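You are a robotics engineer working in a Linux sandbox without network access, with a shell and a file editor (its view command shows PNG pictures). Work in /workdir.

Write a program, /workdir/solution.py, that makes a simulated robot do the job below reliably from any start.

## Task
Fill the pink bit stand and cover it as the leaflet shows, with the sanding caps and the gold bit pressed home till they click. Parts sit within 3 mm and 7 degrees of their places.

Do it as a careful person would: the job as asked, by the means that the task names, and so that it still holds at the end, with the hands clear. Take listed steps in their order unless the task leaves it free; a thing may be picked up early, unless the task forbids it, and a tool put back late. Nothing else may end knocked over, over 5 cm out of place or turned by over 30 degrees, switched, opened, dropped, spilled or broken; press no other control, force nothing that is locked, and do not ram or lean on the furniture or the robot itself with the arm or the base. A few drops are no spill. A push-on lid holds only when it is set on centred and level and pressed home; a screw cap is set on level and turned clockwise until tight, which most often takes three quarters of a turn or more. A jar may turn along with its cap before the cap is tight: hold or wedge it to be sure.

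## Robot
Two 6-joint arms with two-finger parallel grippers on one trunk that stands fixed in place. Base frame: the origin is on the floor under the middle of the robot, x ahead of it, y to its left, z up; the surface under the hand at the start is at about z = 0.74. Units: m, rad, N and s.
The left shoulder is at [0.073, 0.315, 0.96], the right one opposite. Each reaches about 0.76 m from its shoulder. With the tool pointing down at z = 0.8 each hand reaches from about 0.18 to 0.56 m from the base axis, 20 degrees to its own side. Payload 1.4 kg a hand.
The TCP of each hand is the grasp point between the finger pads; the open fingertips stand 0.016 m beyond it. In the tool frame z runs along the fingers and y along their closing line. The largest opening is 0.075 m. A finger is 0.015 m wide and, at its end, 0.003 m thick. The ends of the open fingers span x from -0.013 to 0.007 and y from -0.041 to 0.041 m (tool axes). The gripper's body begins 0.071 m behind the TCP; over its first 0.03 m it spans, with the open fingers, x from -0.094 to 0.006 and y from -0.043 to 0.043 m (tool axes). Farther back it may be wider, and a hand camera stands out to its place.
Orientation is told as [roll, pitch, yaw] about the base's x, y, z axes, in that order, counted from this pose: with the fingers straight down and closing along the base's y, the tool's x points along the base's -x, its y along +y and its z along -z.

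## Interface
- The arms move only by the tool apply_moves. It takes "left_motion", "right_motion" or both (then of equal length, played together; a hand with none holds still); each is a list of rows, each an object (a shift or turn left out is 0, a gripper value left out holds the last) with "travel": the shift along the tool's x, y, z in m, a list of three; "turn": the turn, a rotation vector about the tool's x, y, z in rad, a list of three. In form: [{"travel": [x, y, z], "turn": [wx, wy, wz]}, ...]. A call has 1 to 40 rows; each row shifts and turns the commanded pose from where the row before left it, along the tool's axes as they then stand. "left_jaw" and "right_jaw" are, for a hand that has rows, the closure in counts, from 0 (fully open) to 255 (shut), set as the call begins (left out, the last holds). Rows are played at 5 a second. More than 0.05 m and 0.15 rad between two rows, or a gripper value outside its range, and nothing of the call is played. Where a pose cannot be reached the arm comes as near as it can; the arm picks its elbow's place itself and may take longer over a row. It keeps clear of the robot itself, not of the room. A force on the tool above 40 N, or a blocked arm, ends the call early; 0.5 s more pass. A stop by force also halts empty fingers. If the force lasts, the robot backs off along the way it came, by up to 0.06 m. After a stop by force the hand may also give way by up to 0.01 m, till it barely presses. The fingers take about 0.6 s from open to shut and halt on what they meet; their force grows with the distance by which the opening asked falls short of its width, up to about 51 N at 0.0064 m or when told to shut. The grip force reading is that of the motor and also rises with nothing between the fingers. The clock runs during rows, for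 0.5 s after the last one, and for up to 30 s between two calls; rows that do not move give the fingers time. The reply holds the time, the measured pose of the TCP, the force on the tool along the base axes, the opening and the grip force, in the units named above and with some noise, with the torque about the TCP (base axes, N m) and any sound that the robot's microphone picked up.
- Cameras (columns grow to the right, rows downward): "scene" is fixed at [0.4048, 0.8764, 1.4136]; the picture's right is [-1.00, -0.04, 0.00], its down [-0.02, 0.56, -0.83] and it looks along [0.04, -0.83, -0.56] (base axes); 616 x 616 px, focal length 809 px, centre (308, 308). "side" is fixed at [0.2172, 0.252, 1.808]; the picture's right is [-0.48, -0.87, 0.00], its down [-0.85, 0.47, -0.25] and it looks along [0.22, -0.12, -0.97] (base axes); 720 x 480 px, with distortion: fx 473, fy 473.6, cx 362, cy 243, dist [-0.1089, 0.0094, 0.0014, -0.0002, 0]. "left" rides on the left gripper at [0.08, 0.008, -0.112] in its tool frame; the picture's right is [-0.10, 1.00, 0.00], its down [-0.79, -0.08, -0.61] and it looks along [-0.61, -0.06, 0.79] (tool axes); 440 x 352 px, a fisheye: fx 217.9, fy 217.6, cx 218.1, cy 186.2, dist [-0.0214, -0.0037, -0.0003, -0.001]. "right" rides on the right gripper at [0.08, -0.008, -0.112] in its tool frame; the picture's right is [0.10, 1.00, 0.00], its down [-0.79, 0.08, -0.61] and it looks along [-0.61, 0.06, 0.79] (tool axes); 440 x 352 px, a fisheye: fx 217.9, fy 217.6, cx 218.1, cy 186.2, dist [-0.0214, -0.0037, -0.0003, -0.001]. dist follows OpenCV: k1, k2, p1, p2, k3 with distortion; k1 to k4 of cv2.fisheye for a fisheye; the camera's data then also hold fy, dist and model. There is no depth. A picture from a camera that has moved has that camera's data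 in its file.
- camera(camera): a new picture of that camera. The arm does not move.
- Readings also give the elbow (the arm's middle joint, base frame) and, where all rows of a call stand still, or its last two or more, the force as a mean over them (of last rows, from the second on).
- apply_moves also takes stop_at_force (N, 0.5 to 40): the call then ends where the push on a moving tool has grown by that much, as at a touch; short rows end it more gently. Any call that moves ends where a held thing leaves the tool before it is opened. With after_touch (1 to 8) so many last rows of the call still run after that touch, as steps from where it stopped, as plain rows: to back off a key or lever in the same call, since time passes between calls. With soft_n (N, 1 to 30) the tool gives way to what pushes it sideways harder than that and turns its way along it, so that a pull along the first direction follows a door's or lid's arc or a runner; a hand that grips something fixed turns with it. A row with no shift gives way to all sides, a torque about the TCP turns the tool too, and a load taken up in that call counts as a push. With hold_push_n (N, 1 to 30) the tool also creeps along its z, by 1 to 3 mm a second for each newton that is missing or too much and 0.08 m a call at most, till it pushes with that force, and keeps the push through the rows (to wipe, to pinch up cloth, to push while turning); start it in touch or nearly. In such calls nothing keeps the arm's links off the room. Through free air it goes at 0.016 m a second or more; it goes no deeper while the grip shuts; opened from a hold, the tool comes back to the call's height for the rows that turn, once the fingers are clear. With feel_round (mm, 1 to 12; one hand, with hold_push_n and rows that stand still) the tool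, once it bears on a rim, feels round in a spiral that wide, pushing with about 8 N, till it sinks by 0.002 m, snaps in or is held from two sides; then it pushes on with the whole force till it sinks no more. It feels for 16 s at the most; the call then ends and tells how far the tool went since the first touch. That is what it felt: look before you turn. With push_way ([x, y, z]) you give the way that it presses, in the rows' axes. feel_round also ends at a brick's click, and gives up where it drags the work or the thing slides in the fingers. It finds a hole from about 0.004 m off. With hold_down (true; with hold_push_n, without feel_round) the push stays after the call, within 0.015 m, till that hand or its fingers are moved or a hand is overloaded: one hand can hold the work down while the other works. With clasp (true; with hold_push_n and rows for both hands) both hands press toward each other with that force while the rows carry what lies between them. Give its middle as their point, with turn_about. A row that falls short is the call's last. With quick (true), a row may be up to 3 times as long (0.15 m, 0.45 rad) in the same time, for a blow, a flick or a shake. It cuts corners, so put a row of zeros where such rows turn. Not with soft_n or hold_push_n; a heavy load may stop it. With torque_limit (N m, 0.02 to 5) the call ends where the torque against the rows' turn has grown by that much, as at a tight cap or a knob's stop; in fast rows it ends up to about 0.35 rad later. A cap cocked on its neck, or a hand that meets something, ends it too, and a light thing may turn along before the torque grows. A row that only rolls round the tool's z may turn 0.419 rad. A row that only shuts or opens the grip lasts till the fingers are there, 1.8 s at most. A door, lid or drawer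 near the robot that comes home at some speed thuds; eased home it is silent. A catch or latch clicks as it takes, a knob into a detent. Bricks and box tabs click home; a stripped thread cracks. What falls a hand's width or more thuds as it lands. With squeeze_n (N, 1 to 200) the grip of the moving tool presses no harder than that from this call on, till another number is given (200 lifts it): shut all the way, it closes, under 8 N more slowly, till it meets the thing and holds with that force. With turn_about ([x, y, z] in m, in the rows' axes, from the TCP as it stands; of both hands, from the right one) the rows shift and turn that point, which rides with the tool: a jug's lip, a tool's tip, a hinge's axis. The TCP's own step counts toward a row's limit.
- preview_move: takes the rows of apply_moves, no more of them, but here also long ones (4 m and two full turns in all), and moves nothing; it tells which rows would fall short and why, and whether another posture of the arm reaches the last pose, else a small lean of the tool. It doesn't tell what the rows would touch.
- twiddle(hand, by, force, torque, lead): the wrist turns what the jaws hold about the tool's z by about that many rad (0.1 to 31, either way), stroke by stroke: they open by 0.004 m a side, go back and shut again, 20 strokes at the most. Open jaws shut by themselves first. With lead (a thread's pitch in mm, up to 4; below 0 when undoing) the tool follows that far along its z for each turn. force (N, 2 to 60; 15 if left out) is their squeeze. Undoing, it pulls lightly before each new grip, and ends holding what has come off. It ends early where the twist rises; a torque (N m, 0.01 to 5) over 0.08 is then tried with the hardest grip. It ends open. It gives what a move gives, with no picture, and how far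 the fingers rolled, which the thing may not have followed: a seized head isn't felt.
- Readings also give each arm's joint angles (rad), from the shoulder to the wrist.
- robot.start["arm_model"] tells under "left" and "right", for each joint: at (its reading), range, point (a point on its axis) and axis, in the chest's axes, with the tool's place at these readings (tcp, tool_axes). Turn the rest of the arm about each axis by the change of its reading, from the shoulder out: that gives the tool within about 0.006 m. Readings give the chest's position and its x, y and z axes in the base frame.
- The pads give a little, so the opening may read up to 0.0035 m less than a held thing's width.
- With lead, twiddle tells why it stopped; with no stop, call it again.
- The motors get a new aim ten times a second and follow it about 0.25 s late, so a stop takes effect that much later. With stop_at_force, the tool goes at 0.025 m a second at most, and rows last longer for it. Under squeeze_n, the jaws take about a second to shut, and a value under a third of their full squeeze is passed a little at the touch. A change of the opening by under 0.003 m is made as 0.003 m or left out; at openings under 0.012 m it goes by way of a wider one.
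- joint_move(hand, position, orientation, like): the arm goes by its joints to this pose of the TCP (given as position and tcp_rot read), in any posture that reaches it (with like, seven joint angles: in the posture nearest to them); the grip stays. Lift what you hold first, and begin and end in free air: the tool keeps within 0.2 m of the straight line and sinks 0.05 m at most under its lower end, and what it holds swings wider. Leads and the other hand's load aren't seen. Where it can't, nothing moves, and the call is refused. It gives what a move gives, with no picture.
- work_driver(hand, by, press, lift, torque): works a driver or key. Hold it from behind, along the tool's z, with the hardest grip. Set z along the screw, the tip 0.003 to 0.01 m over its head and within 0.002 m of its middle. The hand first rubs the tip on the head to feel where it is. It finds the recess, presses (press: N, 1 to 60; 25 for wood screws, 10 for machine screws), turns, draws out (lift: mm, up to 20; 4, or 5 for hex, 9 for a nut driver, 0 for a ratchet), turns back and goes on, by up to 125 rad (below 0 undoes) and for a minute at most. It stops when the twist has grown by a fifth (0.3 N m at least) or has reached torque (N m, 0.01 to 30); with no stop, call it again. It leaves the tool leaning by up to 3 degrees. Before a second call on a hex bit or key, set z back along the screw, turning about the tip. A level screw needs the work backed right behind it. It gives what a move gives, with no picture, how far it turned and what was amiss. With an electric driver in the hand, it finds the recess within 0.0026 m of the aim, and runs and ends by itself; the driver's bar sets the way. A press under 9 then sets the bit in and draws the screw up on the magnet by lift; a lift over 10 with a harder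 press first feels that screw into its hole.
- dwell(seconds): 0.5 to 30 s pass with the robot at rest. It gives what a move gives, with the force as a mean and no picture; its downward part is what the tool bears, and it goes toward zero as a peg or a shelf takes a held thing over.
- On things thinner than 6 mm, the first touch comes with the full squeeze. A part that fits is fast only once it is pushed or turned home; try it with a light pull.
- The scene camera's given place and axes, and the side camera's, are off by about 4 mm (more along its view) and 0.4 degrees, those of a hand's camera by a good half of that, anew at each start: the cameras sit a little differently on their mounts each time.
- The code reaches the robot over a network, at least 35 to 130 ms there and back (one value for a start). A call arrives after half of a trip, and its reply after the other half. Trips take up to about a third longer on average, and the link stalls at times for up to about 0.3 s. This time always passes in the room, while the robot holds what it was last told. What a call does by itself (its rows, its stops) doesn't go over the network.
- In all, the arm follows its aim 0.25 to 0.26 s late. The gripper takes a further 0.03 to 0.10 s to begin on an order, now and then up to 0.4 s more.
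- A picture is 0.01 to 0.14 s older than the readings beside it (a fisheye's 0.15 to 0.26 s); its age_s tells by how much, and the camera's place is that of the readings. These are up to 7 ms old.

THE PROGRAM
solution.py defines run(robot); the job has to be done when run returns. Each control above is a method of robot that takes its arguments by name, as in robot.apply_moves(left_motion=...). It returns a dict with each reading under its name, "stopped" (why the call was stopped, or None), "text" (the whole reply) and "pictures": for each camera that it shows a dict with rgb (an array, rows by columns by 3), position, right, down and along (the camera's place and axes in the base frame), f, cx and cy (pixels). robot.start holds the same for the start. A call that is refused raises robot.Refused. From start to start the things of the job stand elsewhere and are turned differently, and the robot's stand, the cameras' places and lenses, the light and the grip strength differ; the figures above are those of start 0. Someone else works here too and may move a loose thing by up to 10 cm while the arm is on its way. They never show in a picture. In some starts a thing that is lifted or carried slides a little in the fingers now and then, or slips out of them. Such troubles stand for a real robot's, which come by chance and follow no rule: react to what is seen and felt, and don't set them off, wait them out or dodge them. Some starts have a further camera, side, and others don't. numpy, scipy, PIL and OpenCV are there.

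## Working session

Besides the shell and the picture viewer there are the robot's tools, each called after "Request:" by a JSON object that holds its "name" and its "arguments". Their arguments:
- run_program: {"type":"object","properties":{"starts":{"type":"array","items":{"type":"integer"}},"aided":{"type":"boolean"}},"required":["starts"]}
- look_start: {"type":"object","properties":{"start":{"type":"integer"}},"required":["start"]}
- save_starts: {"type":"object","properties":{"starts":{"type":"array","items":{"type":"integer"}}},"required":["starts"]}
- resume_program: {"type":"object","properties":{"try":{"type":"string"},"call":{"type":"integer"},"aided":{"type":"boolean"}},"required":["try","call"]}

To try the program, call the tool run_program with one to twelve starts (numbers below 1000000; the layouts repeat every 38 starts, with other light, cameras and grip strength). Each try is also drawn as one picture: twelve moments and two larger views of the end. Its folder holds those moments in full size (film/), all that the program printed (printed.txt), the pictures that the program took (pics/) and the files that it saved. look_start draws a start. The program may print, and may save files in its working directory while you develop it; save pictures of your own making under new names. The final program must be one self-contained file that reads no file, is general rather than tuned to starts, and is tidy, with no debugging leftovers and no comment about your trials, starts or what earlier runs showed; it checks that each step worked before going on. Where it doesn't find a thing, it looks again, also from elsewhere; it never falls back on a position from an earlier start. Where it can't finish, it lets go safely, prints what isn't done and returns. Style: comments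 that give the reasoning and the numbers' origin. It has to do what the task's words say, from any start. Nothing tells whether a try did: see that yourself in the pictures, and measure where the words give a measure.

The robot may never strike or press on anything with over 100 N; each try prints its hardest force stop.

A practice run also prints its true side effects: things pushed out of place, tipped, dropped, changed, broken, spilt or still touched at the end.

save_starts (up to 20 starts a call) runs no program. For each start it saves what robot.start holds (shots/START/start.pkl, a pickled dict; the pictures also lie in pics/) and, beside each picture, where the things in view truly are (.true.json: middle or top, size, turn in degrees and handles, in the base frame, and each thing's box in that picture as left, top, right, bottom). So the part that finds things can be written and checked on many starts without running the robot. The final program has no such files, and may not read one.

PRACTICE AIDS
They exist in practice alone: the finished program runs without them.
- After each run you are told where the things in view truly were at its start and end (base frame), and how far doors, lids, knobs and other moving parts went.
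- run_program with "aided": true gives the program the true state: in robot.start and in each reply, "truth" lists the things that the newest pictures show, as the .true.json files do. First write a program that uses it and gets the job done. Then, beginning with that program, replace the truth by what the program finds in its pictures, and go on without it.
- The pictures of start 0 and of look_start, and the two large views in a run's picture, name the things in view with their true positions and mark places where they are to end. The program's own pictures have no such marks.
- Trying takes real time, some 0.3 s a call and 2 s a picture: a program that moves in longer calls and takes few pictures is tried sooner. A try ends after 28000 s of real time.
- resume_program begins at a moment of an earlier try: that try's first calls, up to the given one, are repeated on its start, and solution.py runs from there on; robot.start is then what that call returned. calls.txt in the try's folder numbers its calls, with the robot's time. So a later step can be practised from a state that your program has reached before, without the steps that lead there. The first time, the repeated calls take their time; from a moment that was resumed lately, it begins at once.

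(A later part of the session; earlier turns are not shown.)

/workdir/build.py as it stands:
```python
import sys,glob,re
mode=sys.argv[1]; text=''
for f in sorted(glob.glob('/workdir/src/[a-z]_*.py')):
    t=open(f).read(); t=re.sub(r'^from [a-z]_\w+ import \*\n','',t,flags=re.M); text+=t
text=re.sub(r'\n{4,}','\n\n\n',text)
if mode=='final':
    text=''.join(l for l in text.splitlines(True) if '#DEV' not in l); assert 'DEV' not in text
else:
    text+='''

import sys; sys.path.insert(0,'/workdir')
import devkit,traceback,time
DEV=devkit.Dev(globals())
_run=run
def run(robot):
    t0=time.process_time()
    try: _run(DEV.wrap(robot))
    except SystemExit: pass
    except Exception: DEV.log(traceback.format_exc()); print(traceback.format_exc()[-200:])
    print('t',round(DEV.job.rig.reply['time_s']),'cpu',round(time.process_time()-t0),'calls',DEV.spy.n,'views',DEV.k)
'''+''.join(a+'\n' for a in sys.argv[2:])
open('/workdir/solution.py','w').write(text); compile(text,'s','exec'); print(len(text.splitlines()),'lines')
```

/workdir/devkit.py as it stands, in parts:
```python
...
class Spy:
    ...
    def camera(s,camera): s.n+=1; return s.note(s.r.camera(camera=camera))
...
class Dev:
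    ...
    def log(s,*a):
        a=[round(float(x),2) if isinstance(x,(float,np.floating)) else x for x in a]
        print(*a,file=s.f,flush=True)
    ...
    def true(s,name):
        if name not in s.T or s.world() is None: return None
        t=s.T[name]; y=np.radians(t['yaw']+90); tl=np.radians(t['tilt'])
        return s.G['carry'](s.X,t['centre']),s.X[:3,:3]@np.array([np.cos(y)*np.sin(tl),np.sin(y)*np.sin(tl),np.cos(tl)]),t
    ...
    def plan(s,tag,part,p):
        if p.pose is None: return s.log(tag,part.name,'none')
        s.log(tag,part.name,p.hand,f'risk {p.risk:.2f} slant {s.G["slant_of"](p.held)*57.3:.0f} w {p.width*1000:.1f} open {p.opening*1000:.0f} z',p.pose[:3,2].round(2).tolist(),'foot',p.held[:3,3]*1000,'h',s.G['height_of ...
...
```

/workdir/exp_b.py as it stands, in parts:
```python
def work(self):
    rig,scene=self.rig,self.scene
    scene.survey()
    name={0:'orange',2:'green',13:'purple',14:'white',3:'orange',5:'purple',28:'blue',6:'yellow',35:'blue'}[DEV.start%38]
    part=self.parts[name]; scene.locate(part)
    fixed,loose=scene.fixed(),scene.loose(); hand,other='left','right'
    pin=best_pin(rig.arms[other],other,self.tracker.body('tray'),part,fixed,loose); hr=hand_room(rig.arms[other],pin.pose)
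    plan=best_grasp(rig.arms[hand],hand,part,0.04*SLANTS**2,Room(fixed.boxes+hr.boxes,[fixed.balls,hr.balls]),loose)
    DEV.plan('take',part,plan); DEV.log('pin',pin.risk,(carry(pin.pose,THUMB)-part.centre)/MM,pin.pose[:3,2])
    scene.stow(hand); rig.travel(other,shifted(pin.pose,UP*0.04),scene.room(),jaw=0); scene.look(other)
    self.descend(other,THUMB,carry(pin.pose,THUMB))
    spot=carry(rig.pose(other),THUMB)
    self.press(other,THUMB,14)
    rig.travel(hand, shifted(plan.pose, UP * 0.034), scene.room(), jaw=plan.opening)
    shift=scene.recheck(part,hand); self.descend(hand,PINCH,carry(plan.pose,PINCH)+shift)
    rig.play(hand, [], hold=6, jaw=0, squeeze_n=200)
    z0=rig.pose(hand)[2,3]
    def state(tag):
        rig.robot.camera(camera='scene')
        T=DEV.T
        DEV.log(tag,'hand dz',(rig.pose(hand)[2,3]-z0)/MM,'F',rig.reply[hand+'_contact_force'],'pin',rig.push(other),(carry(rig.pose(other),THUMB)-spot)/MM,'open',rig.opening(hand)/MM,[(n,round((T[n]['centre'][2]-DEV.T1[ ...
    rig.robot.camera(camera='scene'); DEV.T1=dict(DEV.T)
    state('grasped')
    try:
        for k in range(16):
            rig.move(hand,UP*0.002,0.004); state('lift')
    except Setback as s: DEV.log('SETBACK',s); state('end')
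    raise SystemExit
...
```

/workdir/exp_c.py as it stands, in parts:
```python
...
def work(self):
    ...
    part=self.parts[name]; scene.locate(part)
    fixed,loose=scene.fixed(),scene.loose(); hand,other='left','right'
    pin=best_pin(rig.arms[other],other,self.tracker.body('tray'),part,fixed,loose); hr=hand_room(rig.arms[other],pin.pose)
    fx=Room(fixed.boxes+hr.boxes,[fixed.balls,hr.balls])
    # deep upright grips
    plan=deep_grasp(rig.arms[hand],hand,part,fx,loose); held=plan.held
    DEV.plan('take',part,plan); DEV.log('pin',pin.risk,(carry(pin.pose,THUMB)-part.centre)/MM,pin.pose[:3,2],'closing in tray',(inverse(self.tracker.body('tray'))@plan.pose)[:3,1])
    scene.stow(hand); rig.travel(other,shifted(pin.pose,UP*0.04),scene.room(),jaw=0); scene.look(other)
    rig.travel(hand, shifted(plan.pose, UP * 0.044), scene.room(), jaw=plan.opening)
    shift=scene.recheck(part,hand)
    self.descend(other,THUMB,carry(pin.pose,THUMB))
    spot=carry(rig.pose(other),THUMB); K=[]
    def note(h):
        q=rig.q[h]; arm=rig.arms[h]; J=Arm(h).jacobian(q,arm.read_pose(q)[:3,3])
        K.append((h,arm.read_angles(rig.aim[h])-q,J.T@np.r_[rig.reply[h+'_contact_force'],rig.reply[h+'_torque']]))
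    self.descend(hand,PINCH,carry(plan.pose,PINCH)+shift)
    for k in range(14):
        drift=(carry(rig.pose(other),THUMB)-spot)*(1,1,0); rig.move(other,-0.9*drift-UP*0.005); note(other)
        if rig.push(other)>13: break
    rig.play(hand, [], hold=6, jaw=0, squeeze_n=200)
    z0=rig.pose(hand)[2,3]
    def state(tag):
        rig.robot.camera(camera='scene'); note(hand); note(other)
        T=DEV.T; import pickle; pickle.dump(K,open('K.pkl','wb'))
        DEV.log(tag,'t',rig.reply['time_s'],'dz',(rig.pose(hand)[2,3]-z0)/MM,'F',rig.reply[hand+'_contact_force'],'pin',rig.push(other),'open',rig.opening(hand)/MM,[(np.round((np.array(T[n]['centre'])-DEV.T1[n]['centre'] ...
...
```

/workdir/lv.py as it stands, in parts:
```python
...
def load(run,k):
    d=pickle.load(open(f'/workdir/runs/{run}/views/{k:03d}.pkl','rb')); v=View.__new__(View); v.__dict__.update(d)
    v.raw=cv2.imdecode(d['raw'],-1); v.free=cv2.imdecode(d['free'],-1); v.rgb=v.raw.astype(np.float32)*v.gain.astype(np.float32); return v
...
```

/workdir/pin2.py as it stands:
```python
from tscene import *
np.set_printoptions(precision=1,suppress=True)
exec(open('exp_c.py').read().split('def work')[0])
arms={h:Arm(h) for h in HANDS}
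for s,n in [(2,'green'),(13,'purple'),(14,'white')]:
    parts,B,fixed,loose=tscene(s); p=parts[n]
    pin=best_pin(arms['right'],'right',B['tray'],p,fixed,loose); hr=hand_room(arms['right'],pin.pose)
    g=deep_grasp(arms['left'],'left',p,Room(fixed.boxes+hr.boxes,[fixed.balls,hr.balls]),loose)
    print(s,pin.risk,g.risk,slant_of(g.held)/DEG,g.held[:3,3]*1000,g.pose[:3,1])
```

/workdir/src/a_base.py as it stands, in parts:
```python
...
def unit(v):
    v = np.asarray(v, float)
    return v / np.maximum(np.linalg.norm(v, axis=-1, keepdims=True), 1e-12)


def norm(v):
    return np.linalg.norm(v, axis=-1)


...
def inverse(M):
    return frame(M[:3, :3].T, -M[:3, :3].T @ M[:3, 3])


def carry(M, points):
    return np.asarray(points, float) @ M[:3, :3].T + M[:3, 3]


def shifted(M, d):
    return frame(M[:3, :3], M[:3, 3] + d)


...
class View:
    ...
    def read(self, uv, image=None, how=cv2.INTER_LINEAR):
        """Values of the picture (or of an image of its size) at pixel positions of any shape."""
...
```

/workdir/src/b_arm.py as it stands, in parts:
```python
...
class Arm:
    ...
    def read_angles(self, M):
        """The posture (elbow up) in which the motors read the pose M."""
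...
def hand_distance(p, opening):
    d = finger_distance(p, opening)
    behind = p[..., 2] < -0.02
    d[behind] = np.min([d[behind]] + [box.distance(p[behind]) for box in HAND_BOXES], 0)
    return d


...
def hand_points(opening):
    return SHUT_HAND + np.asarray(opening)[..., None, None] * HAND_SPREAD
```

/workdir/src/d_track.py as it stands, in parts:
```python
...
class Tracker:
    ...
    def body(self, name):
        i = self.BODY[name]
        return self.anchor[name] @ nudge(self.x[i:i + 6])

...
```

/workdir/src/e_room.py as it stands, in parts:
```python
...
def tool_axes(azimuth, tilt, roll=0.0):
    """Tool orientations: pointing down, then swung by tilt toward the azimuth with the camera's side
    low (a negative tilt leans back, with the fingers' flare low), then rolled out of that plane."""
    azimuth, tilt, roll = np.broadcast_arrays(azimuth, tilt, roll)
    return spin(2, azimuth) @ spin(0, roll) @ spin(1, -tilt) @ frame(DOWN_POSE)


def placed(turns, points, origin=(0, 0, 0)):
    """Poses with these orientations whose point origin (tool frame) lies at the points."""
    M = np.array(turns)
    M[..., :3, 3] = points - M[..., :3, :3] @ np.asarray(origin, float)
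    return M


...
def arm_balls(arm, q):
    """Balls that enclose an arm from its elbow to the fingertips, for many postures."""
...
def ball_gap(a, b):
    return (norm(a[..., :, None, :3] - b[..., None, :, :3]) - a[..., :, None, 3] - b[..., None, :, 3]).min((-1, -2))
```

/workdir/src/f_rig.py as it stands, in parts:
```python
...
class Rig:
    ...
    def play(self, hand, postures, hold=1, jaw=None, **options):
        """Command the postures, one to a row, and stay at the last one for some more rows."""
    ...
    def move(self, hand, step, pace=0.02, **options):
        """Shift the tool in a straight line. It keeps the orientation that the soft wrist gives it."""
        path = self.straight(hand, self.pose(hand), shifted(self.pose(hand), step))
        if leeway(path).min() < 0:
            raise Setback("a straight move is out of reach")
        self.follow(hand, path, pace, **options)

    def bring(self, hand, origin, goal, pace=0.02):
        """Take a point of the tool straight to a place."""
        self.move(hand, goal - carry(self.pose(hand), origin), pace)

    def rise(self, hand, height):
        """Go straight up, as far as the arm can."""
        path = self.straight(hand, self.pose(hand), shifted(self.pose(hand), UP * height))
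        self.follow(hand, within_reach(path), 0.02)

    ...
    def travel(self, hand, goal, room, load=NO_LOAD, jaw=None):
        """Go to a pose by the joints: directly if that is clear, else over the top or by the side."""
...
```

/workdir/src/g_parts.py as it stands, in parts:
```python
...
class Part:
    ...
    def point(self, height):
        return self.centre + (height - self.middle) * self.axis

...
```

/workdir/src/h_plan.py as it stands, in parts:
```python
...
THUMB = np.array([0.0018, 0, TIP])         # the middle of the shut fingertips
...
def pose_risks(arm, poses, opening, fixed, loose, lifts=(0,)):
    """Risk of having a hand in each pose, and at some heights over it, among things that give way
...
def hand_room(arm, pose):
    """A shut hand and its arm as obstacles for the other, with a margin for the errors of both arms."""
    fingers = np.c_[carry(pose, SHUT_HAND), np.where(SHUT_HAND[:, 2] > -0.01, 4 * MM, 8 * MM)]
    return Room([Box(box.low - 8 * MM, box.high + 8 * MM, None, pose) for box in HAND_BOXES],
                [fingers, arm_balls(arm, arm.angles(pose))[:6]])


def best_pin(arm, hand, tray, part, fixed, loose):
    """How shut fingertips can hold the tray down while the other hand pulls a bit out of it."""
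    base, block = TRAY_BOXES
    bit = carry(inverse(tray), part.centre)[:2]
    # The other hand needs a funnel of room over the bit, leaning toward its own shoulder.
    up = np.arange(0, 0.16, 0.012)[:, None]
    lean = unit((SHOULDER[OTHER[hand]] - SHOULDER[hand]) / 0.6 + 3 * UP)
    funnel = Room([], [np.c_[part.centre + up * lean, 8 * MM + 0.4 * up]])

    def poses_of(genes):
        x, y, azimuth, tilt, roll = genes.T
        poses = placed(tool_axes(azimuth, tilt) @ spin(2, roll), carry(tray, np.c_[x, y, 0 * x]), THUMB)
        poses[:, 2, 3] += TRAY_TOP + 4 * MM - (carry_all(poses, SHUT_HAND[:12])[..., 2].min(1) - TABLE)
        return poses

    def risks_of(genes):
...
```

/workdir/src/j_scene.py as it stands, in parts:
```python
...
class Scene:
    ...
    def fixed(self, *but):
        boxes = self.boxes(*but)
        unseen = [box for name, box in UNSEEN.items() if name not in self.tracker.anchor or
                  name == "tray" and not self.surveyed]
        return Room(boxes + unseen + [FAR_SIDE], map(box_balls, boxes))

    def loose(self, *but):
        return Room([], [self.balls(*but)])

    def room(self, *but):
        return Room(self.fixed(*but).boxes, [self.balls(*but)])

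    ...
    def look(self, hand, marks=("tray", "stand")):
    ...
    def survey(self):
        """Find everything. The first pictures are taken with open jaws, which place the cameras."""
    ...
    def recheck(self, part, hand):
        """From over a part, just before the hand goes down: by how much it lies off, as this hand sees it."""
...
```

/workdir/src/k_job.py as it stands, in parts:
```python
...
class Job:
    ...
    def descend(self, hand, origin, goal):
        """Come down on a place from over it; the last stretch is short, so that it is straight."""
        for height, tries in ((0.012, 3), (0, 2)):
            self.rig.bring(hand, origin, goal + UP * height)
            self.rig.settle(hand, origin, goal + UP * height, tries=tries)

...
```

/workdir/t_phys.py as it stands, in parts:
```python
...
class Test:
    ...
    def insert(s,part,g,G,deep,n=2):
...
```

Request:
{"name": "resume_program", "arguments": {"try": "023_start2", "call": 48}}

```text
start 2: the program ran to its end; ended at 151 s after 262 calls; force stops 0; side effects: none; picture: runs/025_start2/film.png
truly, at the start (base frame, m): bit stand middle [0.461, -0.027, 0.765], turned -139.0 degrees; orange polisher middle [0.56, 0.188, 0.747], turned 136.0 degrees; blue polisher middle [0.522, 0.238, 0.769], turned -90.0 degrees; green polisher middle [0.494, 0.178, 0.768], turned 108.0 degrees; yellow polisher middle [0.49, 0.206, 0.767], turned -90.0 degrees; pink polisher middle [0.522, 0.142, 0.769], turned -90.0 degrees; white polisher middle [0.458, 0.238, 0.767], turned -90.0 degrees; small mandrel middle [0.522, 0.174, 0.765], turned -90.0 degrees; medium mandrel middle [0.426, 0.262, 0.754], turned 81.0 degrees; large mandrel middle [0.591, 0.167, 0.748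], turned -137.0 degrees; purple brush bit middle [0.522, 0.206, 0.767], turned -90.0 degrees; red felt bit middle [0.562, 0.227, 0.746], turned 175.0 degrees; drill handpiece middle [0.579, -0.226, 0.799], turned -87.0 degrees; clear dust cover middle [0.431, -0.345, 0.782], turned 61.0 degrees; small sanding cap middle [0.422, 0.15, 0.753], turned -90.0 degrees; medium sanding cap middle [0.617, 0.186, 0.746], turned 58.0 degrees
truly, at the end (base frame, m): bit stand middle [0.461, -0.027, 0.765], turned -139.0 degrees; orange polisher middle [0.56, 0.188, 0.747], turned 136.0 degrees; blue polisher middle [0.522, 0.238, 0.769], turned -90.0 degrees; green polisher middle [0.494, 0.178, 0.768], turned 108.0 degrees; yellow polisher middle [0.49, 0.206, 0.767], turned -90.0 degrees; pink polisher middle [0.522, 0.142, 0.769], turned -90.0 degrees; white polisher middle [0.458, 0.238, 0.767], turned -90.0 degrees; small mandrel middle [0.522, 0.174, 0.765], turned -90.0 degrees; medium mandrel middle [0.426, 0.262, 0.754], turned 81.0 degrees; large mandrel middle [0.591, 0.167, 0.748], turned -137.0 degrees; purple brush bit middle [0.522, 0.206, 0.767], turned -90.0 degrees; red felt bit middle [0.562, 0.227, 0.746], turned 175.0 degrees; drill handpiece middle [0.579, -0.226, 0.799], turned -87.0 degrees; clear dust cover middle [0.431, -0.345, 0.782], turned 61.0 degrees; medium sanding cap middle [0.617, 0.186, 0.746], turned 58.0 degrees; large sanding cap middle [0.422, 0.19, 0.758], turned -90.0 degrees
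```

```bash
cd /workdir; python - <<'EOF'
import pickle,re,numpy as np,collections
o=pickle.load(open('prev.pkl','rb'))
print(collections.Counter(re.sub(r'[\d.]+ (m|rad)','X',t[-1]) for t in o).most_common(6))
c=np.array([x[3] for x in o])*1000; bad=np.array(['other arm' in x[4] for x in o]); r1=np.array(['row 1' in x[4] for x in o])
for a in range(0,45,3):
    m=(c>=a)&(c<a+3)&~r1; print(a,m.sum(),bad[m].mean().round(2))
EOF
```

```text
[('every row is in reach', 230), ('right hand would fall short: row 1, 2 (row 1: joint 6 at its end (1 is at the shoulder); short by X and X; another posture of the arm reaches the last pose)', 25), ('right hand would fall short: row 1, 2 (row 1: the arm would meet the other arm; short by X and X; another posture of the arm reaches the last pose)', 2), ('right hand would fall short: row 2 (row 2: the arm would meet the other arm; short by X and X; no clear posture reaches the last pose from here; it does with the tool turned by [0.087, -0.244, -0.035] rad about the base axes)', 1), ('right hand would fall short: row 2 (row 2: the arm would meet the other arm; short by X and X; no clear posture reaches the last pose from here; it does with the tool turned by [0.157, -0.192, 0.07] rad about the base axes)', 1), ('right hand would fall short: row 2 (row 2: the arm would meet the other arm; short by X and X; no clear posture reaches the last pose from here; it does with the tool turned by [0.244, -0.087, 0.07] rad about the base axes)', 1)]
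0 7 0.14
3 30 0.03
6 30 0.0
9 16 0.0
12 18 0.0
15 16 0.0
18 18 0.0
21 17 0.06
24 20 0.0
27 17 0.0
30 10 0.0
33 11 0.0
36 8 0.0
39 6 0.0
42 9 0.0
```

```bash
cd /workdir; python - <<'EOF'
import pickle,sys; sys.path.insert(0,'src')
from k_job import *
np.set_printoptions(precision=0,suppress=True)
o=pickle.load(open('prev.pkl','rb'))
for P,L,op,c,t in o:
    if 'other arm' in t:
        pts=hand_points(0.0); d=hand_distance(carry(inverse(L)@P,pts),op); i=d.argmin()
        pl=hand_points(op); e=hand_distance(carry(inverse(P)@L,pl),0.0); j=e.argmin()
        A,B=Arm('right'),Arm('left')
        print(round(c*1000),t[22:100],'\n   right pt',pts[i]*1000,'in left',carry(inverse(L)@P,pts[i])*1000,round(d[i]*1000),'left pt',pl[j]*1000,'in right',carry(inverse(P)@L,pl[j])*1000,round(e[j]*1000),'links',ball_gap(arm_balls(A,A.read_angles(P))[:6],arm_balls(B,B.read_angles(L)))*1000,ball_gap(arm_balls(A,A.read_angles(P)),arm_balls(B,B.read_angles(L))[:6])*1000)
EOF
```

```text
23 short: row 1, 2 (row 1: the arm would meet the other arm; short by 0.015 m and 
   right pt [   7.  -50. -100.] in left [ 93. -40. -84.] 28 left pt [ 102.  -20. -103.] in right [ -11.  -66. -116.] 23 links 11.477452710496875 11.477452710496875
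23 short: row 2 (row 2: the arm would meet the other arm; short by 0.033 m and 0. 
   right pt [  7. -50. -62.] in left [107. -31. -81.] 25 left pt [ 102.  -20. -103.] in right [ -2. -73. -63.] 23 links 52.312231457967975 52.312231457967975
7 short: row 1, 2 (row 1: the arm would meet the other arm; short by 0.006 m and 
   right pt [ -44.  -50. -100.] in left [ 98. -35. -99.] 15 left pt [ 102.  -20. -103.] in right [ -58.  -57. -103.] 7 links 21.821728154019787 29.380555510090467
4 short: row 2 (row 2: the arm would meet the other arm; short by 0.013 m and 0. 
   right pt [  7. -50. -62.] in left [ 11. -41. -63.] 4 left pt [  7. -50. -62.] in right [ 16. -45. -62.] 9 links 11.060955526303824 58.343615690776446
2 short: row 2 (row 2: the arm would meet the other arm; short by 0.007 m and 0. 
   right pt [  7.  50. -62.] in left [  -6.  -36. -102.] 2 left pt [ -12.  -32. -100.] in right [  4.  53. -56.] 7 links 25.112064723748766 -5.544621976908859
```

```bash
cd /workdir; sed -i 's/box.low - 8 \* MM, box.high + 8 \* MM/box.low - 0.016, box.high + 0.016/' src/h_plan.py; sed -i 's/8 \* MM + 0.4 \* up/8 * MM + 0.5 * up/' src/h_plan.py; python - <<'EOF'
t=open('exp_c.py').read()
a=t.index("    rig.travel(hand, shifted(plan.pose, UP * 0.044)"); b=t.index("    spot=carry(")
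t=t[:a]+"    self.descend(other,THUMB,carry(pin.pose,THUMB))\n"+t[b:]
t=t.replace("    self.descend(hand,PINCH,carry(plan.pose,PINCH)+shift)\n","    rig.travel(hand, shifted(plan.pose, UP * 0.034), scene.room(), jaw=plan.opening)\n    shift=scene.recheck(part,hand)\n    self.descend(hand,PINCH,carry(plan.pose,PINCH)+shift)\n")
open('exp_c.py','w').write(t)
EOF
OMP_NUM_THREADS=1 python pin2.py; python build.py dev "$(cat exp_c.py)"
```

```text
2 0.08490099583417701 0.16931947929595076 -8.55977993098576 [-7.1 -0.  41.6] [-0.4  0.9  0. ]
13 0.07075562093854289 0.06482560350810546 -16.71639729838515 [-9.8  0.  34.1] [-0.8  0.6  0. ]
14 0.0830037903901325 0.08928516653499242 -10.582086524866904 [-6.4  0.  37.4] [-1.   0.2  0. ]
2593 lines
```

Request:
{"name": "run_program", "arguments": {"starts": [2,51,14], "aided": true}}

```text
start 2: the program ran to its end; ended at 140 s after 53 calls; force stops 0; side effects: none; picture: runs/026_start2/film.png
truly, at the start (base frame, m): bit stand middle [0.461, -0.027, 0.765], turned -139.0 degrees; orange polisher middle [0.56, 0.188, 0.747], turned 136.0 degrees; blue polisher middle [0.522, 0.238, 0.769], turned -90.0 degrees; green polisher middle [0.494, 0.178, 0.768], turned 108.0 degrees; yellow polisher middle [0.49, 0.206, 0.767], turned -90.0 degrees; pink polisher middle [0.522, 0.142, 0.769], turned -90.0 degrees; white polisher middle [0.458, 0.238, 0.767], turned -90.0 degrees; small mandrel middle [0.522, 0.174, 0.765], turned -90.0 degrees; medium mandrel middle [0.426, 0.262, 0.754], turned 81.0 degrees; large mandrel middle [0.591, 0.167, 0.748], turned -137.0 degrees; purple brush bit middle [0.522, 0.206, 0.767], turned -90.0 degrees; red felt bit middle [0.562, 0.227, 0.746], turned 175.0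 degrees; drill handpiece middle [0.579, -0.226, 0.799], turned -87.0 degrees; clear dust cover middle [0.431, -0.345, 0.782], turned 61.0 degrees; small sanding cap middle [0.422, 0.15, 0.753], turned -90.0 degrees; medium sanding cap middle [0.617, 0.186, 0.746], turned 58.0 degrees
truly, at the end (base frame, m): bit stand middle [0.461, -0.027, 0.765], turned -139.0 degrees; orange polisher middle [0.56, 0.188, 0.747], turned 136.0 degrees; blue polisher middle [0.522, 0.238, 0.769], turned -90.0 degrees; green polisher middle [0.494, 0.178, 0.768], turned 108.0 degrees; yellow polisher middle [0.49, 0.206, 0.767], turned -90.0 degrees; pink polisher middle [0.522, 0.142, 0.769], turned -90.0 degrees; white polisher middle [0.458, 0.238, 0.767], turned -90.0 degrees; small mandrel middle [0.522, 0.174, 0.765], turned -90.0 degrees; medium mandrel middle [0.426, 0.262, 0.754], turned 81.0 degrees; large mandrel middle [0.591, 0.167, 0.748], turned -137.0 degrees; purple brush bit middle [0.522, 0.206, 0.767], turned -90.0 degrees; red felt bit middle [0.562, 0.227, 0.746], turned 175.0 degrees; drill handpiece middle [0.579, -0.226, 0.799], turned -87.0 degrees; clear dust cover middle [0.431, -0.345, 0.782], turned 61.0 degrees; small sanding cap middle [0.422, 0.15, 0.753], turned -90.0 degrees; medium sanding cap middle [0.617, 0.186, 0.746], turned 58.0 degrees
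^^^^^^^^^^^^^^^^^^^^^^^^^^^^^^^^^^^^^^^^^^^^^^^
  File "solution.py", line 1043, in play
    raise Setback(f"the {hand} arm stopped: {trouble}")
<run_path>.Setback: the left arm stopped: out of reach

t 140 cpu 26 calls 53 views 20

start 51: the program ran to its end; ended at 230 s after 108 calls; force stops 0; side effects: bit rack is still touched; picture: runs/026_start51/film.png
truly, at the start (base frame, m): bit stand middle [0.466, -0.059, 0.765], turned 154.0 degrees; orange polisher middle [0.573, 0.118, 0.746], turned 77.0 degrees; blue polisher middle [0.502, 0.301, 0.746], turned -4.0 degrees; green polisher middle [0.431, 0.146, 0.752], turned -170.0 degrees; yellow polisher middle [0.582, 0.248, 0.746], turned -176.0 degrees; pink polisher middle [0.522, 0.142, 0.769], turned -90.0 degrees; white polisher middle [0.458, 0.238, 0.767], turned -90.0 degrees; small mandrel middle [0.522, 0.174, 0.765], turned -90.0 degrees; medium mandrel middle [0.586, 0.209, 0.746], turned 165.0 degrees; large mandrel middle [0.409, 0.264, 0.753], turned -2.0 degrees; purple brush bit middle [0.493, 0.222, 0.768], turned 30.0 degrees; red felt bit middle [0.553, 0.176, 0.752], turned 7.0 degrees; drill handpiece middle [0.571, -0.218, 0.799], turned -86.0 degrees; clear dust cover middle [0.442, -0.32, 0.781], turned -53.0 degrees; small sanding cap middle [0.501, 0.115, 0.745], turned -145.0 degrees; medium sanding cap middle [0.422, 0.23, 0.755], turned -90.0 degrees
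truly, at the end (base frame, m): bit stand middle [0.466, -0.059, 0.765], turned 154.0 degrees; orange polisher middle [0.572, 0.115, 0.746], turned 85.0 degrees; blue polisher middle [0.502, 0.301, 0.746], turned -4.0 degrees; green polisher middle [0.436, 0.163, 0.752], turned -165.0 degrees; yellow polisher middle [0.582, 0.248, 0.746], turned -176.0 degrees; pink polisher middle [0.528, 0.151, 0.77], turned -95.0 degrees; white polisher middle [0.473, 0.252, 0.767], turned -91.0 degrees; small mandrel middle [0.531, 0.182, 0.765], turned -99.0 degrees; medium mandrel middle [0.586, 0.209, 0.746], turned 165.0 degrees; large mandrel middle [0.411, 0.279, 0.748], turned -7.0 degrees; purple brush bit middle [0.5, 0.233, 0.772], turned 17.0 degrees; red felt bit middle [0.576, 0.184, 0.746], turned -164.0 degrees; drill handpiece middle [0.571, -0.218, 0.799], turned -86.0 degrees; clear dust cover middle [0.442, -0.32, 0.781], turned -53.0 degrees; small sanding cap middle [0.501, 0.115, 0.745], turned -145.0 degrees; medium sanding cap middle [0.416, 0.212, 0.755], turned -86.0 degrees
t 230 cpu 26 calls 108 views 21

start 14: the program ran to its end; ended at 196 s after 87 calls; force stops 0; side effects: bit rack is still touched; picture: runs/026_start14/film.png
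truly, at the start (base frame, m): bit stand middle [0.485, -0.003, 0.765], turned -10.0 degrees; orange polisher middle [0.621, 0.25, 0.745], turned 148.0 degrees; blue polisher middle [0.507, 0.159, 0.746], turned -77.0 degrees; green polisher middle [0.616, 0.208, 0.746], turned 178.0 degrees; yellow polisher middle [0.435, 0.137, 0.746], turned 80.0 degrees; pink polisher middle [0.614, 0.292, 0.746], turned 137.0 degrees; white polisher middle [0.538, 0.259, 0.767], turned -163.0 degrees; small mandrel middle [0.572, 0.224, 0.765], turned -90.0 degrees; medium mandrel middle [0.508, 0.256, 0.767], turned -90.0 degrees; large mandrel middle [0.571, 0.172, 0.764], turned -107.0 degrees; purple brush bit middle [0.458, 0.309, 0.747], turned -136.0 degrees; red felt bit middle [0.5, 0.359, 0.746], turned -77.0 degrees; drill handpiece middle [0.623, -0.19, 0.799], turned -87.0 degrees; clear dust cover middle [0.544, -0.254, 0.783], turned -87.0 degrees; small sanding cap middle [0.485, 0.238, 0.751], turned 2.0 degrees; medium sanding cap middle [0.472, 0.28, 0.755], turned -90.0 degrees
truly, at the end (base frame, m): bit stand middle [0.485, -0.003, 0.765], turned -10.0 degrees; orange polisher middle [0.62, 0.251, 0.746], turned 154.0 degrees; blue polisher middle [0.507, 0.159, 0.746], turned -77.0 degrees; green polisher middle [0.615, 0.208, 0.746], turned 177.0 degrees; yellow polisher middle [0.435, 0.137, 0.746], turned 80.0 degrees; pink polisher middle [0.611, 0.277, 0.746], turned 163.0 degrees; white polisher middle [0.537, 0.26, 0.767], turned -156.0 degrees; small mandrel middle [0.569, 0.224, 0.765], turned -75.0 degrees; medium mandrel middle [0.506, 0.26, 0.768], turned -100.0 degrees; large mandrel middle [0.571, 0.172, 0.764], turned -108.0 degrees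; purple brush bit middle [0.461, 0.322, 0.746], turned -102.0 degrees; red felt bit middle [0.5, 0.359, 0.746], turned -77.0 degrees; drill handpiece middle [0.623, -0.19, 0.799], turned -87.0 degrees; clear dust cover middle [0.544, -0.254, 0.783], turned -87.0 degrees; small sanding cap middle [0.478, 0.294, 0.751], turned 45.0 degrees; medium sanding cap middle [0.474, 0.31, 0.755], turned -106.0 degrees
t 196 cpu 25 calls 87 views 21
```

```bash
cd /workdir; for s in 2 51 14; do echo == $s; grep -v '^  fit\|^  \[v\|^  File\|^    ' runs/026_start$s/log.txt | head -22 | cut -c1-170; done
```

```text
== 2
take green left risk 0.23 slant -11 w 12.0 open 22 z [-0.15, -0.11, -0.98] foot [-15.    0.   41.4] h [32.5]
pin 0.08 [-20.7 -13.4 -12.4] [ 0.5  0.6 -0.7] closing in tray [-0.6  0.8 -0. ]
   <<< ['left hand out of reach, approached as far as the arm can: row 13 (row 13: the arm would meet the other arm; short by 0.004 m and 0.0 rad)']
Traceback (most recent call last):
<run_path>.Setback: the left arm stopped: out of reach

== 51
take purple left risk 0.06 slant -17 w 12.0 open 22 z [-0.15, -0.26, -0.95] foot [-10.1  -0.   34.2] h [24.7]
pin 0.07 [-15.2 -17.2 -15. ] [ 0.3  0.6 -0.7] closing in tray [-0.9  0.5  0. ]
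recheck 0.55 1.0 [-0.4 -0.   0. ] ['tray']
grasped t 160.7 dz 0.0 F [1.1, 0.9, -0.2] pin 11.2 open 10.5 [([0, 0, 0], 0, 25.0), ([0, 0, 0], 0, -91.0)]
lift t 163.7 dz 1.57 F [-2.1, -0.2, -7.8] pin 10.7 open 10.5 [([2, -1, 0], 0, 25.0), ([-1, -1, 0], 0, -94.0)]
dwell t 167.3 dz 1.67 F [-1.5, 0.1, -7.1] pin 10.6 open 10.5 [([2, -1, 1], 0, 25.0), ([0, -1, 0], 0, -94.0)]
dwell t 170.9 dz 1.87 F [-2.1, -1.5, -5.4] pin 11.4 open 10.5 [([2, -1, 1], 0, 25.0), ([0, -1, 0], 0, -94.0)]
twist t 181.3 dz 5.33 F [-5.9, 0.2, -4.1] pin 9.8 open 10.5 [([4, 5, 1], 1, 13.0), ([0, 3, 0], 0, -97.0)]
twist t 192.5 dz 10.85 F [-5.5, 0.6, -3.7] pin 9.1 open 10.7 [([6, 7, 2], 1, 15.0), ([3, 6, 1], 3, -96.0)]
twist t 203.0 dz 14.76 F [5.6, 1.2, -1.6] pin 9.6 open 10.5 [([7, 8, 3], 1, 15.0), ([5, 7, 0], 0, -96.0)]
twist t 214.3 dz 19.69 F [-6.8, 1.0, -4.5] pin 9.0 open 10.5 [([8, 10, 3], 1, 13.0), ([5, 8, 0], 0, -97.0)]
rock x t 224.6 dz 24.66 F [6.3, 1.3, -2.6] pin 9.9 open 10.3 [([8, 10, 4], 1, 13.0), ([5, 8, 1], 3, -99.0)]
   << 107 ['stopped in row 13 (left hand): the held thing left the tool; the commanded pose is now the measured one'] stopped in row 13 (left hand): the held thing left t
SETBACK the left arm stopped: stopped in row 13 (left hand): the held thing left the tool; the commanded pose is now the measured one
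end t 230.1 dz 35.94 F [-0.2, -1.4, 0.2] pin 2.4 open 0.1 [([9, 10, 4], 1, 23.0), ([6, 8, 0], 0, -99.0)]
== 14
take white left risk 0.12 slant -19 w 12.0 open 22 z [0.02, -0.33, -0.94] foot [-11.2   0.   39.5] h [30.3]
pin 0.08 [-16.1 -16.8 -12.9] [ 0.6  0.5 -0.6] closing in tray [-1.  -0.1  0. ]
recheck 0.47 1.0 [ 0.4 -0.   0. ] ['tray']
grasped t 165.7 dz 0.0 F [0.7, 2.3, 0.2] pin 10.6 open 10.6 [([0, 0, 0], 0, -166.0), ([0, 0, 0], 0, -92.0)]
lift t 171.4 dz 4.02 F [0.0, -0.9, -7.4] pin 9.5 open 10.4 [([-5, 2, 0], 0, -164.0), ([-3, 3, 1], 2, -88.0)]
dwell t 175.2 dz 4.75 F [2.6, 0.1, -10.5] pin 9.9 open 10.4 [([-6, 1, 0], 0, -162.0), ([-3, 3, 0], 2, -85.0)]
dwell t 179.0 dz 5.51 F [1.4, 0.6, -7.4] pin 9.5 open 10.4 [([-7, 0, 0], 0, -161.0), ([-4, 3, 1], 0, -83.0)]
twist t 188.7 dz 9.08 F [-3.9, -0.1, -4.8] pin 10.0 open 10.4 [([-2, 1, 0], 3, -165.0), ([-2, 1, 0], 0, -80.0)]
   << 86 ['stopped in row 23 (left hand): the held thing left the tool; the commanded pose is now the measured one'] stopped in row 23 (left hand): the held thing left th
SETBACK the left arm stopped: stopped in row 23 (left hand): the held thing left the tool; the commanded pose is now the measured one
end t 195.6 dz 18.86 F [-0.9, 0.1, 1.1] pin -0.1 open 0.1 [([-1, 1, 0], 3, -156.0), ([-1, 2, 1], 1, -75.0)]
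```

```bash
cd /workdir; cat > exp_d.py <<'EOF'
def work(self):
    rig,scene=self.rig,self.scene
    scene.survey()
    name={0:'orange',2:'green',13:'purple',14:'white',3:'orange',5:'purple',28:'blue',6:'yellow',35:'blue',26:'large mandrel'}[DEV.start%38]
    part=self.parts[name]; hand='left'; arm=rig.arms[hand]; tray=self.tracker.body('tray')
    def state(tag):
        rig.robot.camera(camera='scene'); rig.robot.camera(camera='left'); T=DEV.T
        DEV.log(tag,'t',rig.reply['time_s'],'F',rig.reply[hand+'_contact_force'],[(np.round((np.array(T[n]['centre'])-DEV.T1[n]['centre'])*1000).astype(int).tolist(),T[n]['tilt'],T[n]['yaw']) for n in (name,'small mandrel')])
    rig.robot.camera(camera='scene'); DEV.T1=dict(DEV.T); state('start')
    pin=best_pin(arm,hand,tray,part,scene.fixed(),scene.loose())
    rig.travel(hand,shifted(pin.pose,UP*0.04),scene.room(),jaw=0); scene.look(hand); state('over')
    self.descend(hand,THUMB,carry(pin.pose,THUMB)); state('near'); rig.move(hand,-UP*0.01); state('touch'); rig.rise(hand,0.05)
    for k in range(8): rig.play(hand,[],hold=35); state('wait')
    c,ax,_=DEV.true(name); part.centre=c+ax*(part.middle-part.length/2); part.axis=ax
    f=carry(inverse(tray),part.point(0.01)); d=(TRAY_HOLES-f)[:,:2]; d=d[norm(d).argmin()]
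    way=np.r_[np.sign(d),0] if abs(abs(d[0])-abs(d[1]))<0.004 else (EX*np.sign(-f[0]) if abs(d[1])>abs(d[0]) else EY*np.sign(-f[1]))
    way=tray[:3,:3]@unit(way); DEV.log('to hole',d/MM,'way',way)
    az,tl=[a.ravel() for a in np.meshgrid(SPINS,SLANTS)]
    top=part.point(part.length-0.007)-way*0.016
    P=placed(tool_axes(az,tl),top,THUMB); r=pose_risks(arm,P,0,scene.fixed(),scene.loose(),(0,0.02,0.04))+0.1*tl**2+0.05*(1-np.abs(P[:,:3,1]@way))
    P2=P.copy(); P2[:,:3,3]+=way*0.03; r+=pose_risks(arm,P2,0,scene.fixed(),scene.loose(part))
    M=P[r.argmin()]; DEV.log('push risk',r.min(),M[:3,1],M[:3,2])
    rig.travel(hand,shifted(M,UP*0.04),scene.room(),jaw=0); scene.look(hand); self.descend(hand,THUMB,top); state('beside')
    for k in range(1,12): rig.bring(hand,THUMB,top+way*(0.005+0.003*k)-UP*0.0008*k); state('push')
    rig.rise(hand,0.04); state('end')
    raise SystemExit
Job.work=work
EOF
python build.py dev "$(cat exp_d.py)"
```

```text
2563 lines
```

Request:
{"name": "run_program", "arguments": {"starts": [2,51,5], "aided": true}}

```text
start 2: the program ran to its end; ended at 41 s after 14 calls; force stops 0; side effects: none; picture: runs/027_start2/film.png
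truly, at the start (base frame, m): bit stand middle [0.461, -0.027, 0.765], turned -139.0 degrees; orange polisher middle [0.56, 0.188, 0.747], turned 136.0 degrees; blue polisher middle [0.522, 0.238, 0.769], turned -90.0 degrees; green polisher middle [0.494, 0.178, 0.768], turned 108.0 degrees; yellow polisher middle [0.49, 0.206, 0.767], turned -90.0 degrees; pink polisher middle [0.522, 0.142, 0.769], turned -90.0 degrees; white polisher middle [0.458, 0.238, 0.767], turned -90.0 degrees; small mandrel middle [0.522, 0.174, 0.765], turned -90.0 degrees; medium mandrel middle [0.426, 0.262, 0.754], turned 81.0 degrees; large mandrel middle [0.591, 0.167, 0.748], turned -137.0 degrees; purple brush bit middle [0.522, 0.206, 0.767], turned -90.0 degrees; red felt bit middle [0.562, 0.227, 0.746], turned 175.0 degrees; drill handpiece middle [0.579, -0.226, 0.799], turned -87.0 degrees; clear dust cover middle [0.431, -0.345, 0.782], turned 61.0 degrees; small sanding cap middle [0.422, 0.15, 0.753], turned -90.0 degrees; medium sanding cap middle [0.617, 0.186, 0.746], turned 58.0 degrees
truly, at the end (base frame, m): bit stand middle [0.461, -0.027, 0.765], turned -139.0 degrees; orange polisher middle [0.56, 0.188, 0.747], turned 136.0 degrees; blue polisher middle [0.522, 0.238, 0.769], turned -90.0 degrees; green polisher middle [0.494, 0.178, 0.768], turned 108.0 degrees; yellow polisher middle [0.49, 0.206, 0.767], turned -90.0 degrees; pink polisher middle [0.522, 0.142, 0.769], turned -90.0 degrees; white polisher middle [0.458, 0.238, 0.767], turned -90.0 degrees; small mandrel middle [0.522, 0.174, 0.765], turned -90.0 degrees; medium mandrel middle [0.426, 0.262, 0.754], turned 81.0 degrees; large mandrel middle [0.591, 0.167, 0.748], turned -137.0 degrees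; purple brush bit middle [0.522, 0.206, 0.767], turned -90.0 degrees; red felt bit middle [0.562, 0.227, 0.746], turned 175.0 degrees; drill handpiece middle [0.579, -0.226, 0.799], turned -87.0 degrees; clear dust cover middle [0.431, -0.345, 0.782], turned 61.0 degrees; small sanding cap middle [0.422, 0.15, 0.753], turned -90.0 degrees; medium sanding cap middle [0.617, 0.186, 0.746], turned 58.0 degrees
^^^^^^^^^^^^^^^^^^^^^^^^^^^^^^^^^^^^^^^^^^^^^^
  File "solution.py", line 1043, in play
    raise Setback(f"the {hand} arm stopped: {trouble}")
<run_path>.Setback: the right arm stopped: out of reach

t 41 cpu 1 calls 14 views 5

start 51: the program ran to its end; ended at 192 s after 119 calls; force stops 0; side effects: none; picture: runs/027_start51/film.png
truly, at the start (base frame, m): bit stand middle [0.466, -0.059, 0.765], turned 154.0 degrees; orange polisher middle [0.573, 0.118, 0.746], turned 77.0 degrees; blue polisher middle [0.502, 0.301, 0.746], turned -4.0 degrees; green polisher middle [0.431, 0.146, 0.752], turned -170.0 degrees; yellow polisher middle [0.582, 0.248, 0.746], turned -176.0 degrees; pink polisher middle [0.522, 0.142, 0.769], turned -90.0 degrees; white polisher middle [0.458, 0.238, 0.767], turned -90.0 degrees; small mandrel middle [0.522, 0.174, 0.765], turned -90.0 degrees; medium mandrel middle [0.586, 0.209, 0.746], turned 165.0 degrees; large mandrel middle [0.409, 0.264, 0.753], turned -2.0 degrees; purple brush bit middle [0.493, 0.222, 0.768], turned 30.0 degrees; red felt bit middle [0.553, 0.176, 0.752], turned 7.0 degrees; drill handpiece middle [0.571, -0.218, 0.799], turned -86.0 degrees; clear dust cover middle [0.442, -0.32, 0.781], turned -53.0 degrees; small sanding cap middle [0.501, 0.115, 0.745], turned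 -145.0 degrees; medium sanding cap middle [0.422, 0.23, 0.755], turned -90.0 degrees
truly, at the end (base frame, m): bit stand middle [0.466, -0.059, 0.765], turned 154.0 degrees; orange polisher middle [0.573, 0.118, 0.746], turned 77.0 degrees; blue polisher middle [0.502, 0.301, 0.746], turned -4.0 degrees; green polisher middle [0.421, 0.137, 0.752], turned -164.0 degrees; yellow polisher middle [0.582, 0.248, 0.746], turned -176.0 degrees; pink polisher middle [0.512, 0.142, 0.769], turned -84.0 degrees; white polisher middle [0.438, 0.232, 0.767], turned -84.0 degrees; small mandrel middle [0.508, 0.174, 0.765], turned -84.0 degrees; medium mandrel middle [0.586, 0.209, 0.746], turned 165.0 degrees; large mandrel middle [0.388, 0.252, 0.753], turned 3.0 degrees; purple brush bit middle [0.471, 0.218, 0.769], turned 38.0 degrees; red felt bit middle [0.541, 0.176, 0.752], turned 12.0 degrees; drill handpiece middle [0.571, -0.218, 0.799], turned -86.0 degrees; clear dust cover middle [0.442, -0.32, 0.781], turned -53.0 degrees; small sanding cap middle [0.501, 0.115, 0.745], turned -144.0 degrees; medium sanding cap middle [0.406, 0.219, 0.755], turned -85.0 degrees
t 192 cpu 19 calls 119 views 18

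start 5: the program ran to its end; ended at 200 s after 121 calls; force stops 0; side effects: none; picture: runs/027_start5/film.png
truly, at the start (base frame, m): bit stand middle [0.48, -0.067, 0.765], turned 172.0 degrees; orange polisher middle [0.436, 0.275, 0.746], turned -111.0 degrees; blue polisher middle [0.449, 0.117, 0.746], turned 63.0 degrees; green polisher middle [0.557, 0.134, 0.752], turned -159.0 degrees; yellow polisher middle [0.557, 0.177, 0.747], turned 60.0 degrees; pink polisher middle [0.522, 0.142, 0.769], turned -90.0 degrees; white polisher middle [0.458, 0.238, 0.767], turned -90.0 degrees; small mandrel middle [0.522, 0.174, 0.765], turned -90.0 degrees; medium mandrel middle [0.458, 0.206, 0.767], turned -90.0 degrees; large mandrel middle [0.578, 0.249, 0.748], turned -177.0 degrees; purple brush bit middle [0.499, 0.197, 0.767], turned 27.0 degrees; red felt bit middle [0.405, 0.129, 0.747], turned -38.0 degrees; drill handpiece middle [0.569, -0.23, 0.799], turned -76.0 degrees; clear dust cover middle [0.464, -0.332, 0.782], turned 96.0 degrees; small sanding cap middle [0.479, 0.114, 0.745], turned -118.0 degrees; medium sanding cap middle [0.422, 0.23, 0.755], turned -90.0 degrees
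truly, at the end (base frame, m): bit stand middle [0.48, -0.067, 0.765], turned 172.0 degrees; orange polisher middle [0.437, 0.278, 0.746], turned -103.0 degrees; blue polisher middle [0.449, 0.117, 0.746], turned 64.0 degrees; green polisher middle [0.559, 0.151, 0.752], turned -155.0 degrees; yellow polisher middle [0.561, 0.184, 0.747], turned 35.0 degrees; pink polisher middle [0.523, 0.161, 0.769], turned -88.0 degrees; white polisher middle [0.455, 0.254, 0.767], turned -88.0 degrees; small mandrel middle [0.522, 0.192, 0.765], turned -88.0 degrees; medium mandrel middle [0.457, 0.222, 0.768], turned -88.0 degrees; large mandrel middle [0.578, 0.249, 0.748], turned -177.0 degrees; purple brush bit middle [0.495, 0.218, 0.768], turned 32.0 degrees; red felt bit middle [0.406, 0.131, 0.747], turned -37.0 degrees; drill handpiece middle [0.569, -0.23, 0.799], turned -76.0 degrees; clear dust cover middle [0.464, -0.332, 0.782], turned 96.0 degrees; small sanding cap middle [0.479, 0.114, 0.745], turned -118.0 degrees; medium sanding cap middle [0.418, 0.24, 0.755], turned -88.0 degrees
t 200 cpu 19 calls 121 views 18
```

```bash
cd /workdir; for s in 2 51 5; do echo == $s; grep -v '^  fit\|^  \[v\|^  File\|^    ' runs/027_start$s/log.txt | head -30 | cut -c1-170; done
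```

```text
== 2
   <<< ['right hand out of reach, approached as far as the arm can: row 19 (row 19: joint 4 at its end (1 is at the shoulder); short by 0.005 m and 0.052 rad)']
Traceback (most recent call last):
<run_path>.Setback: the right arm stopped: out of reach

== 51
start t 82.9 F [2.8, -1.1, -0.9] [([0, 0, 0], 0, 30.0), ([0, 0, 0], 0, -90.0)]
over t 103.5 F [0.1, 0.0, 2.6] [([0, 0, 0], 0, 30.0), ([0, 0, 0], 0, -90.0)]
near t 107.0 F [-1.4, 0.6, -0.1] [([0, 0, 0], 0, 30.0), ([0, 0, 0], 0, -90.0)]
touch t 108.0 F [-2.6, 0.5, 3.8] [([1, 0, 0], 0, 27.0), ([1, 0, 0], 0, -90.0)]
wait t 117.2 F [0.6, -0.8, -2.6] [([2, 0, 0], 0, 23.0), ([1, 0, 0], 0, -90.0)]
wait t 124.9 F [0.7, -0.2, -2.6] [([2, 0, 0], 0, 23.0), ([1, 0, 0], 0, -90.0)]
wait t 132.5 F [0.3, 0.1, -1.5] [([2, 0, 0], 0, 23.0), ([1, 0, 0], 0, -90.0)]
wait t 140.2 F [0.3, -1.0, -1.0] [([2, 0, 0], 0, 23.0), ([1, 0, 0], 0, -90.0)]
wait t 147.9 F [0.6, 0.4, -0.9] [([2, 0, 0], 0, 23.0), ([1, 0, 0], 0, -90.0)]
wait t 155.6 F [-0.1, 0.3, -1.7] [([2, 0, 0], 0, 23.0), ([1, 0, 0], 0, -90.0)]
wait t 163.2 F [0.3, 0.4, -0.9] [([2, 0, 0], 0, 23.0), ([1, 0, 0], 0, -90.0)]
wait t 170.9 F [0.0, -0.2, 0.1] [([2, 0, 0], 0, 23.0), ([1, 0, 0], 0, -90.0)]
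to hole [ -7.4 -15.3] way [-1. -0. -0.]
push risk 0.01 [ 1. -0.  0.] [ 0.  0. -1.]
beside t 179.2 F [-4.7, 0.5, 0.2] [([2, 0, 0], 0, 23.0), ([1, 0, 0], 0, -90.0)]
push t 180.3 F [4.6, -0.1, -1.1] [([2, 0, 0], 0, 23.0), ([1, 0, 0], 0, -90.0)]
push t 181.4 F [4.8, -1.4, -0.7] [([1, 0, 0], 2, 27.0), ([1, 0, 0], 0, -90.0)]
push t 182.4 F [4.1, -0.2, -0.6] [([1, 0, 0], 5, 24.0), ([1, 0, 0], 0, -90.0)]
push t 183.5 F [4.4, -1.5, 0.0] [([-1, 1, 0], 12, 19.0), ([0, 1, 0], 0, -90.0)]
push t 184.6 F [3.9, 0.1, 0.4] [([-4, 0, 0], 15, 30.0), ([-2, 0, 0], 0, -89.0)]
push t 185.6 F [4.9, -1.1, -0.2] [([-6, 0, 0], 18, 30.0), ([-3, 0, 0], 0, -88.0)]
push t 186.7 F [0.6, 0.0, -0.6] [([-9, -1, 0], 22, 32.0), ([-5, 0, 0], 0, -88.0)]
push t 187.7 F [5.1, -0.7, -0.2] [([-12, -2, 1], 25, 33.0), ([-7, -1, 0], 0, -87.0)]
push t 188.8 F [2.6, -0.8, 0.1] [([-15, -3, 1], 27, 34.0), ([-9, -1, 0], 0, -86.0)]
push t 189.9 F [8.2, -3.2, -2.3] [([-18, -3, 1], 30, 36.0), ([-11, 0, 0], 0, -85.0)]
push t 190.9 F [4.7, -1.3, -0.9] [([-22, -3, 1], 32, 38.0), ([-13, 0, 0], 0, -84.0)]
end t 192.4 F [0.8, 0.0, -0.7] [([-22, -4, 1], 32, 37.0), ([-14, 0, 0], 0, -84.0)]
== 5
start t 85.2 F [-0.5, 0.8, 2.1] [([0, 0, 0], 0, 27.0), ([0, 0, 0], 0, -90.0)]
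over t 105.9 F [0.0, -0.3, 2.0] [([0, 0, 0], 0, 27.0), ([0, 0, 0], 0, -90.0)]
near t 108.9 F [0.2, 0.5, 2.5] [([0, 0, 0], 0, 27.0), ([0, 0, 0], 0, -90.0)]
touch t 110.2 F [-2.4, -0.2, 5.4] [([0, -1, 1], 0, 23.0), ([0, -1, 0], 0, -90.0)]
wait t 119.7 F [0.9, 0.2, -1.5] [([0, -1, 1], 0, 21.0), ([0, -1, 0], 0, -90.0)]
wait t 127.5 F [0.8, 0.7, -0.3] [([0, -1, 1], 0, 21.0), ([0, -1, 0], 0, -90.0)]
wait t 135.4 F [0.9, 0.0, -0.2] [([0, -1, 1], 0, 21.0), ([0, -1, 0], 0, -90.0)]
wait t 143.2 F [-0.2, 0.2, -0.2] [([0, -1, 1], 0, 21.0), ([0, -1, 0], 0, -90.0)]
wait t 151.1 F [-0.2, -0.2, -0.6] [([0, -1, 1], 0, 21.0), ([0, -1, 0], 0, -90.0)]
wait t 158.9 F [1.3, -0.2, -0.5] [([0, -1, 1], 0, 21.0), ([0, -1, 0], 0, -90.0)]
wait t 166.7 F [-0.4, -0.1, -0.5] [([0, -1, 1], 0, 21.0), ([0, -1, 0], 0, -90.0)]
wait t 174.6 F [0.4, -0.5, -0.3] [([0, -1, 1], 0, 21.0), ([0, -1, 0], 0, -90.0)]
to hole [-10.5  11. ] way [-0.7  0.7 -0. ]
push risk 0.01 [-0.6  0.8  0. ] [ 0.1  0.1 -1. ]
beside t 184.4 F [-3.2, 1.4, 0.5] [([0, -1, 1], 0, 21.0), ([0, -1, 0], 0, -90.0)]
push t 185.7 F [4.4, -0.4, -0.2] [([0, -1, 1], 0, 21.0), ([0, -1, 0], 0, -90.0)]
push t 187.0 F [5.2, -2.2, -1.6] [([0, 0, 1], 2, 23.0), ([0, 0, 0], 0, -90.0)]
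push t 188.2 F [3.3, -2.1, -0.2] [([0, 1, 1], 4, 17.0), ([0, 0, 0], 0, -90.0)]
push t 189.5 F [4.6, -1.0, 0.1] [([-1, 2, 0], 12, 20.0), ([0, 2, 0], 0, -90.0)]
push t 190.8 F [4.1, -0.8, 0.4] [([-2, 5, 0], 16, 29.0), ([-1, 4, 0], 0, -89.0)]
push t 192.0 F [4.0, -1.4, 0.8] [([-3, 8, 0], 21, 29.0), ([-1, 7, 0], 0, -89.0)]
push t 193.3 F [8.2, -0.4, 1.6] [([-3, 10, 0], 24, 29.0), ([-1, 9, 0], 0, -89.0)]
push t 194.5 F [5.1, -0.9, 1.3] [([-4, 13, 0], 28, 31.0), ([-1, 11, 0], 0, -88.0)]
push t 195.8 F [4.0, -1.7, -0.4] [([-5, 15, 0], 32, 31.0), ([-1, 13, 0], 0, -88.0)]
push t 197.0 F [2.9, -1.8, -0.8] [([-5, 19, 0], 36, 32.0), ([-1, 16, 0], 0, -88.0)]
push t 198.3 F [3.8, -3.4, 0.5] [([-4, 20, 0], 35, 32.0), ([0, 18, 0], 0, -88.0)]
end t 199.9 F [-0.7, 0.1, -1.9] [([-4, 21, 1], 35, 32.0), ([0, 18, 0], 0, -88.0)]
```

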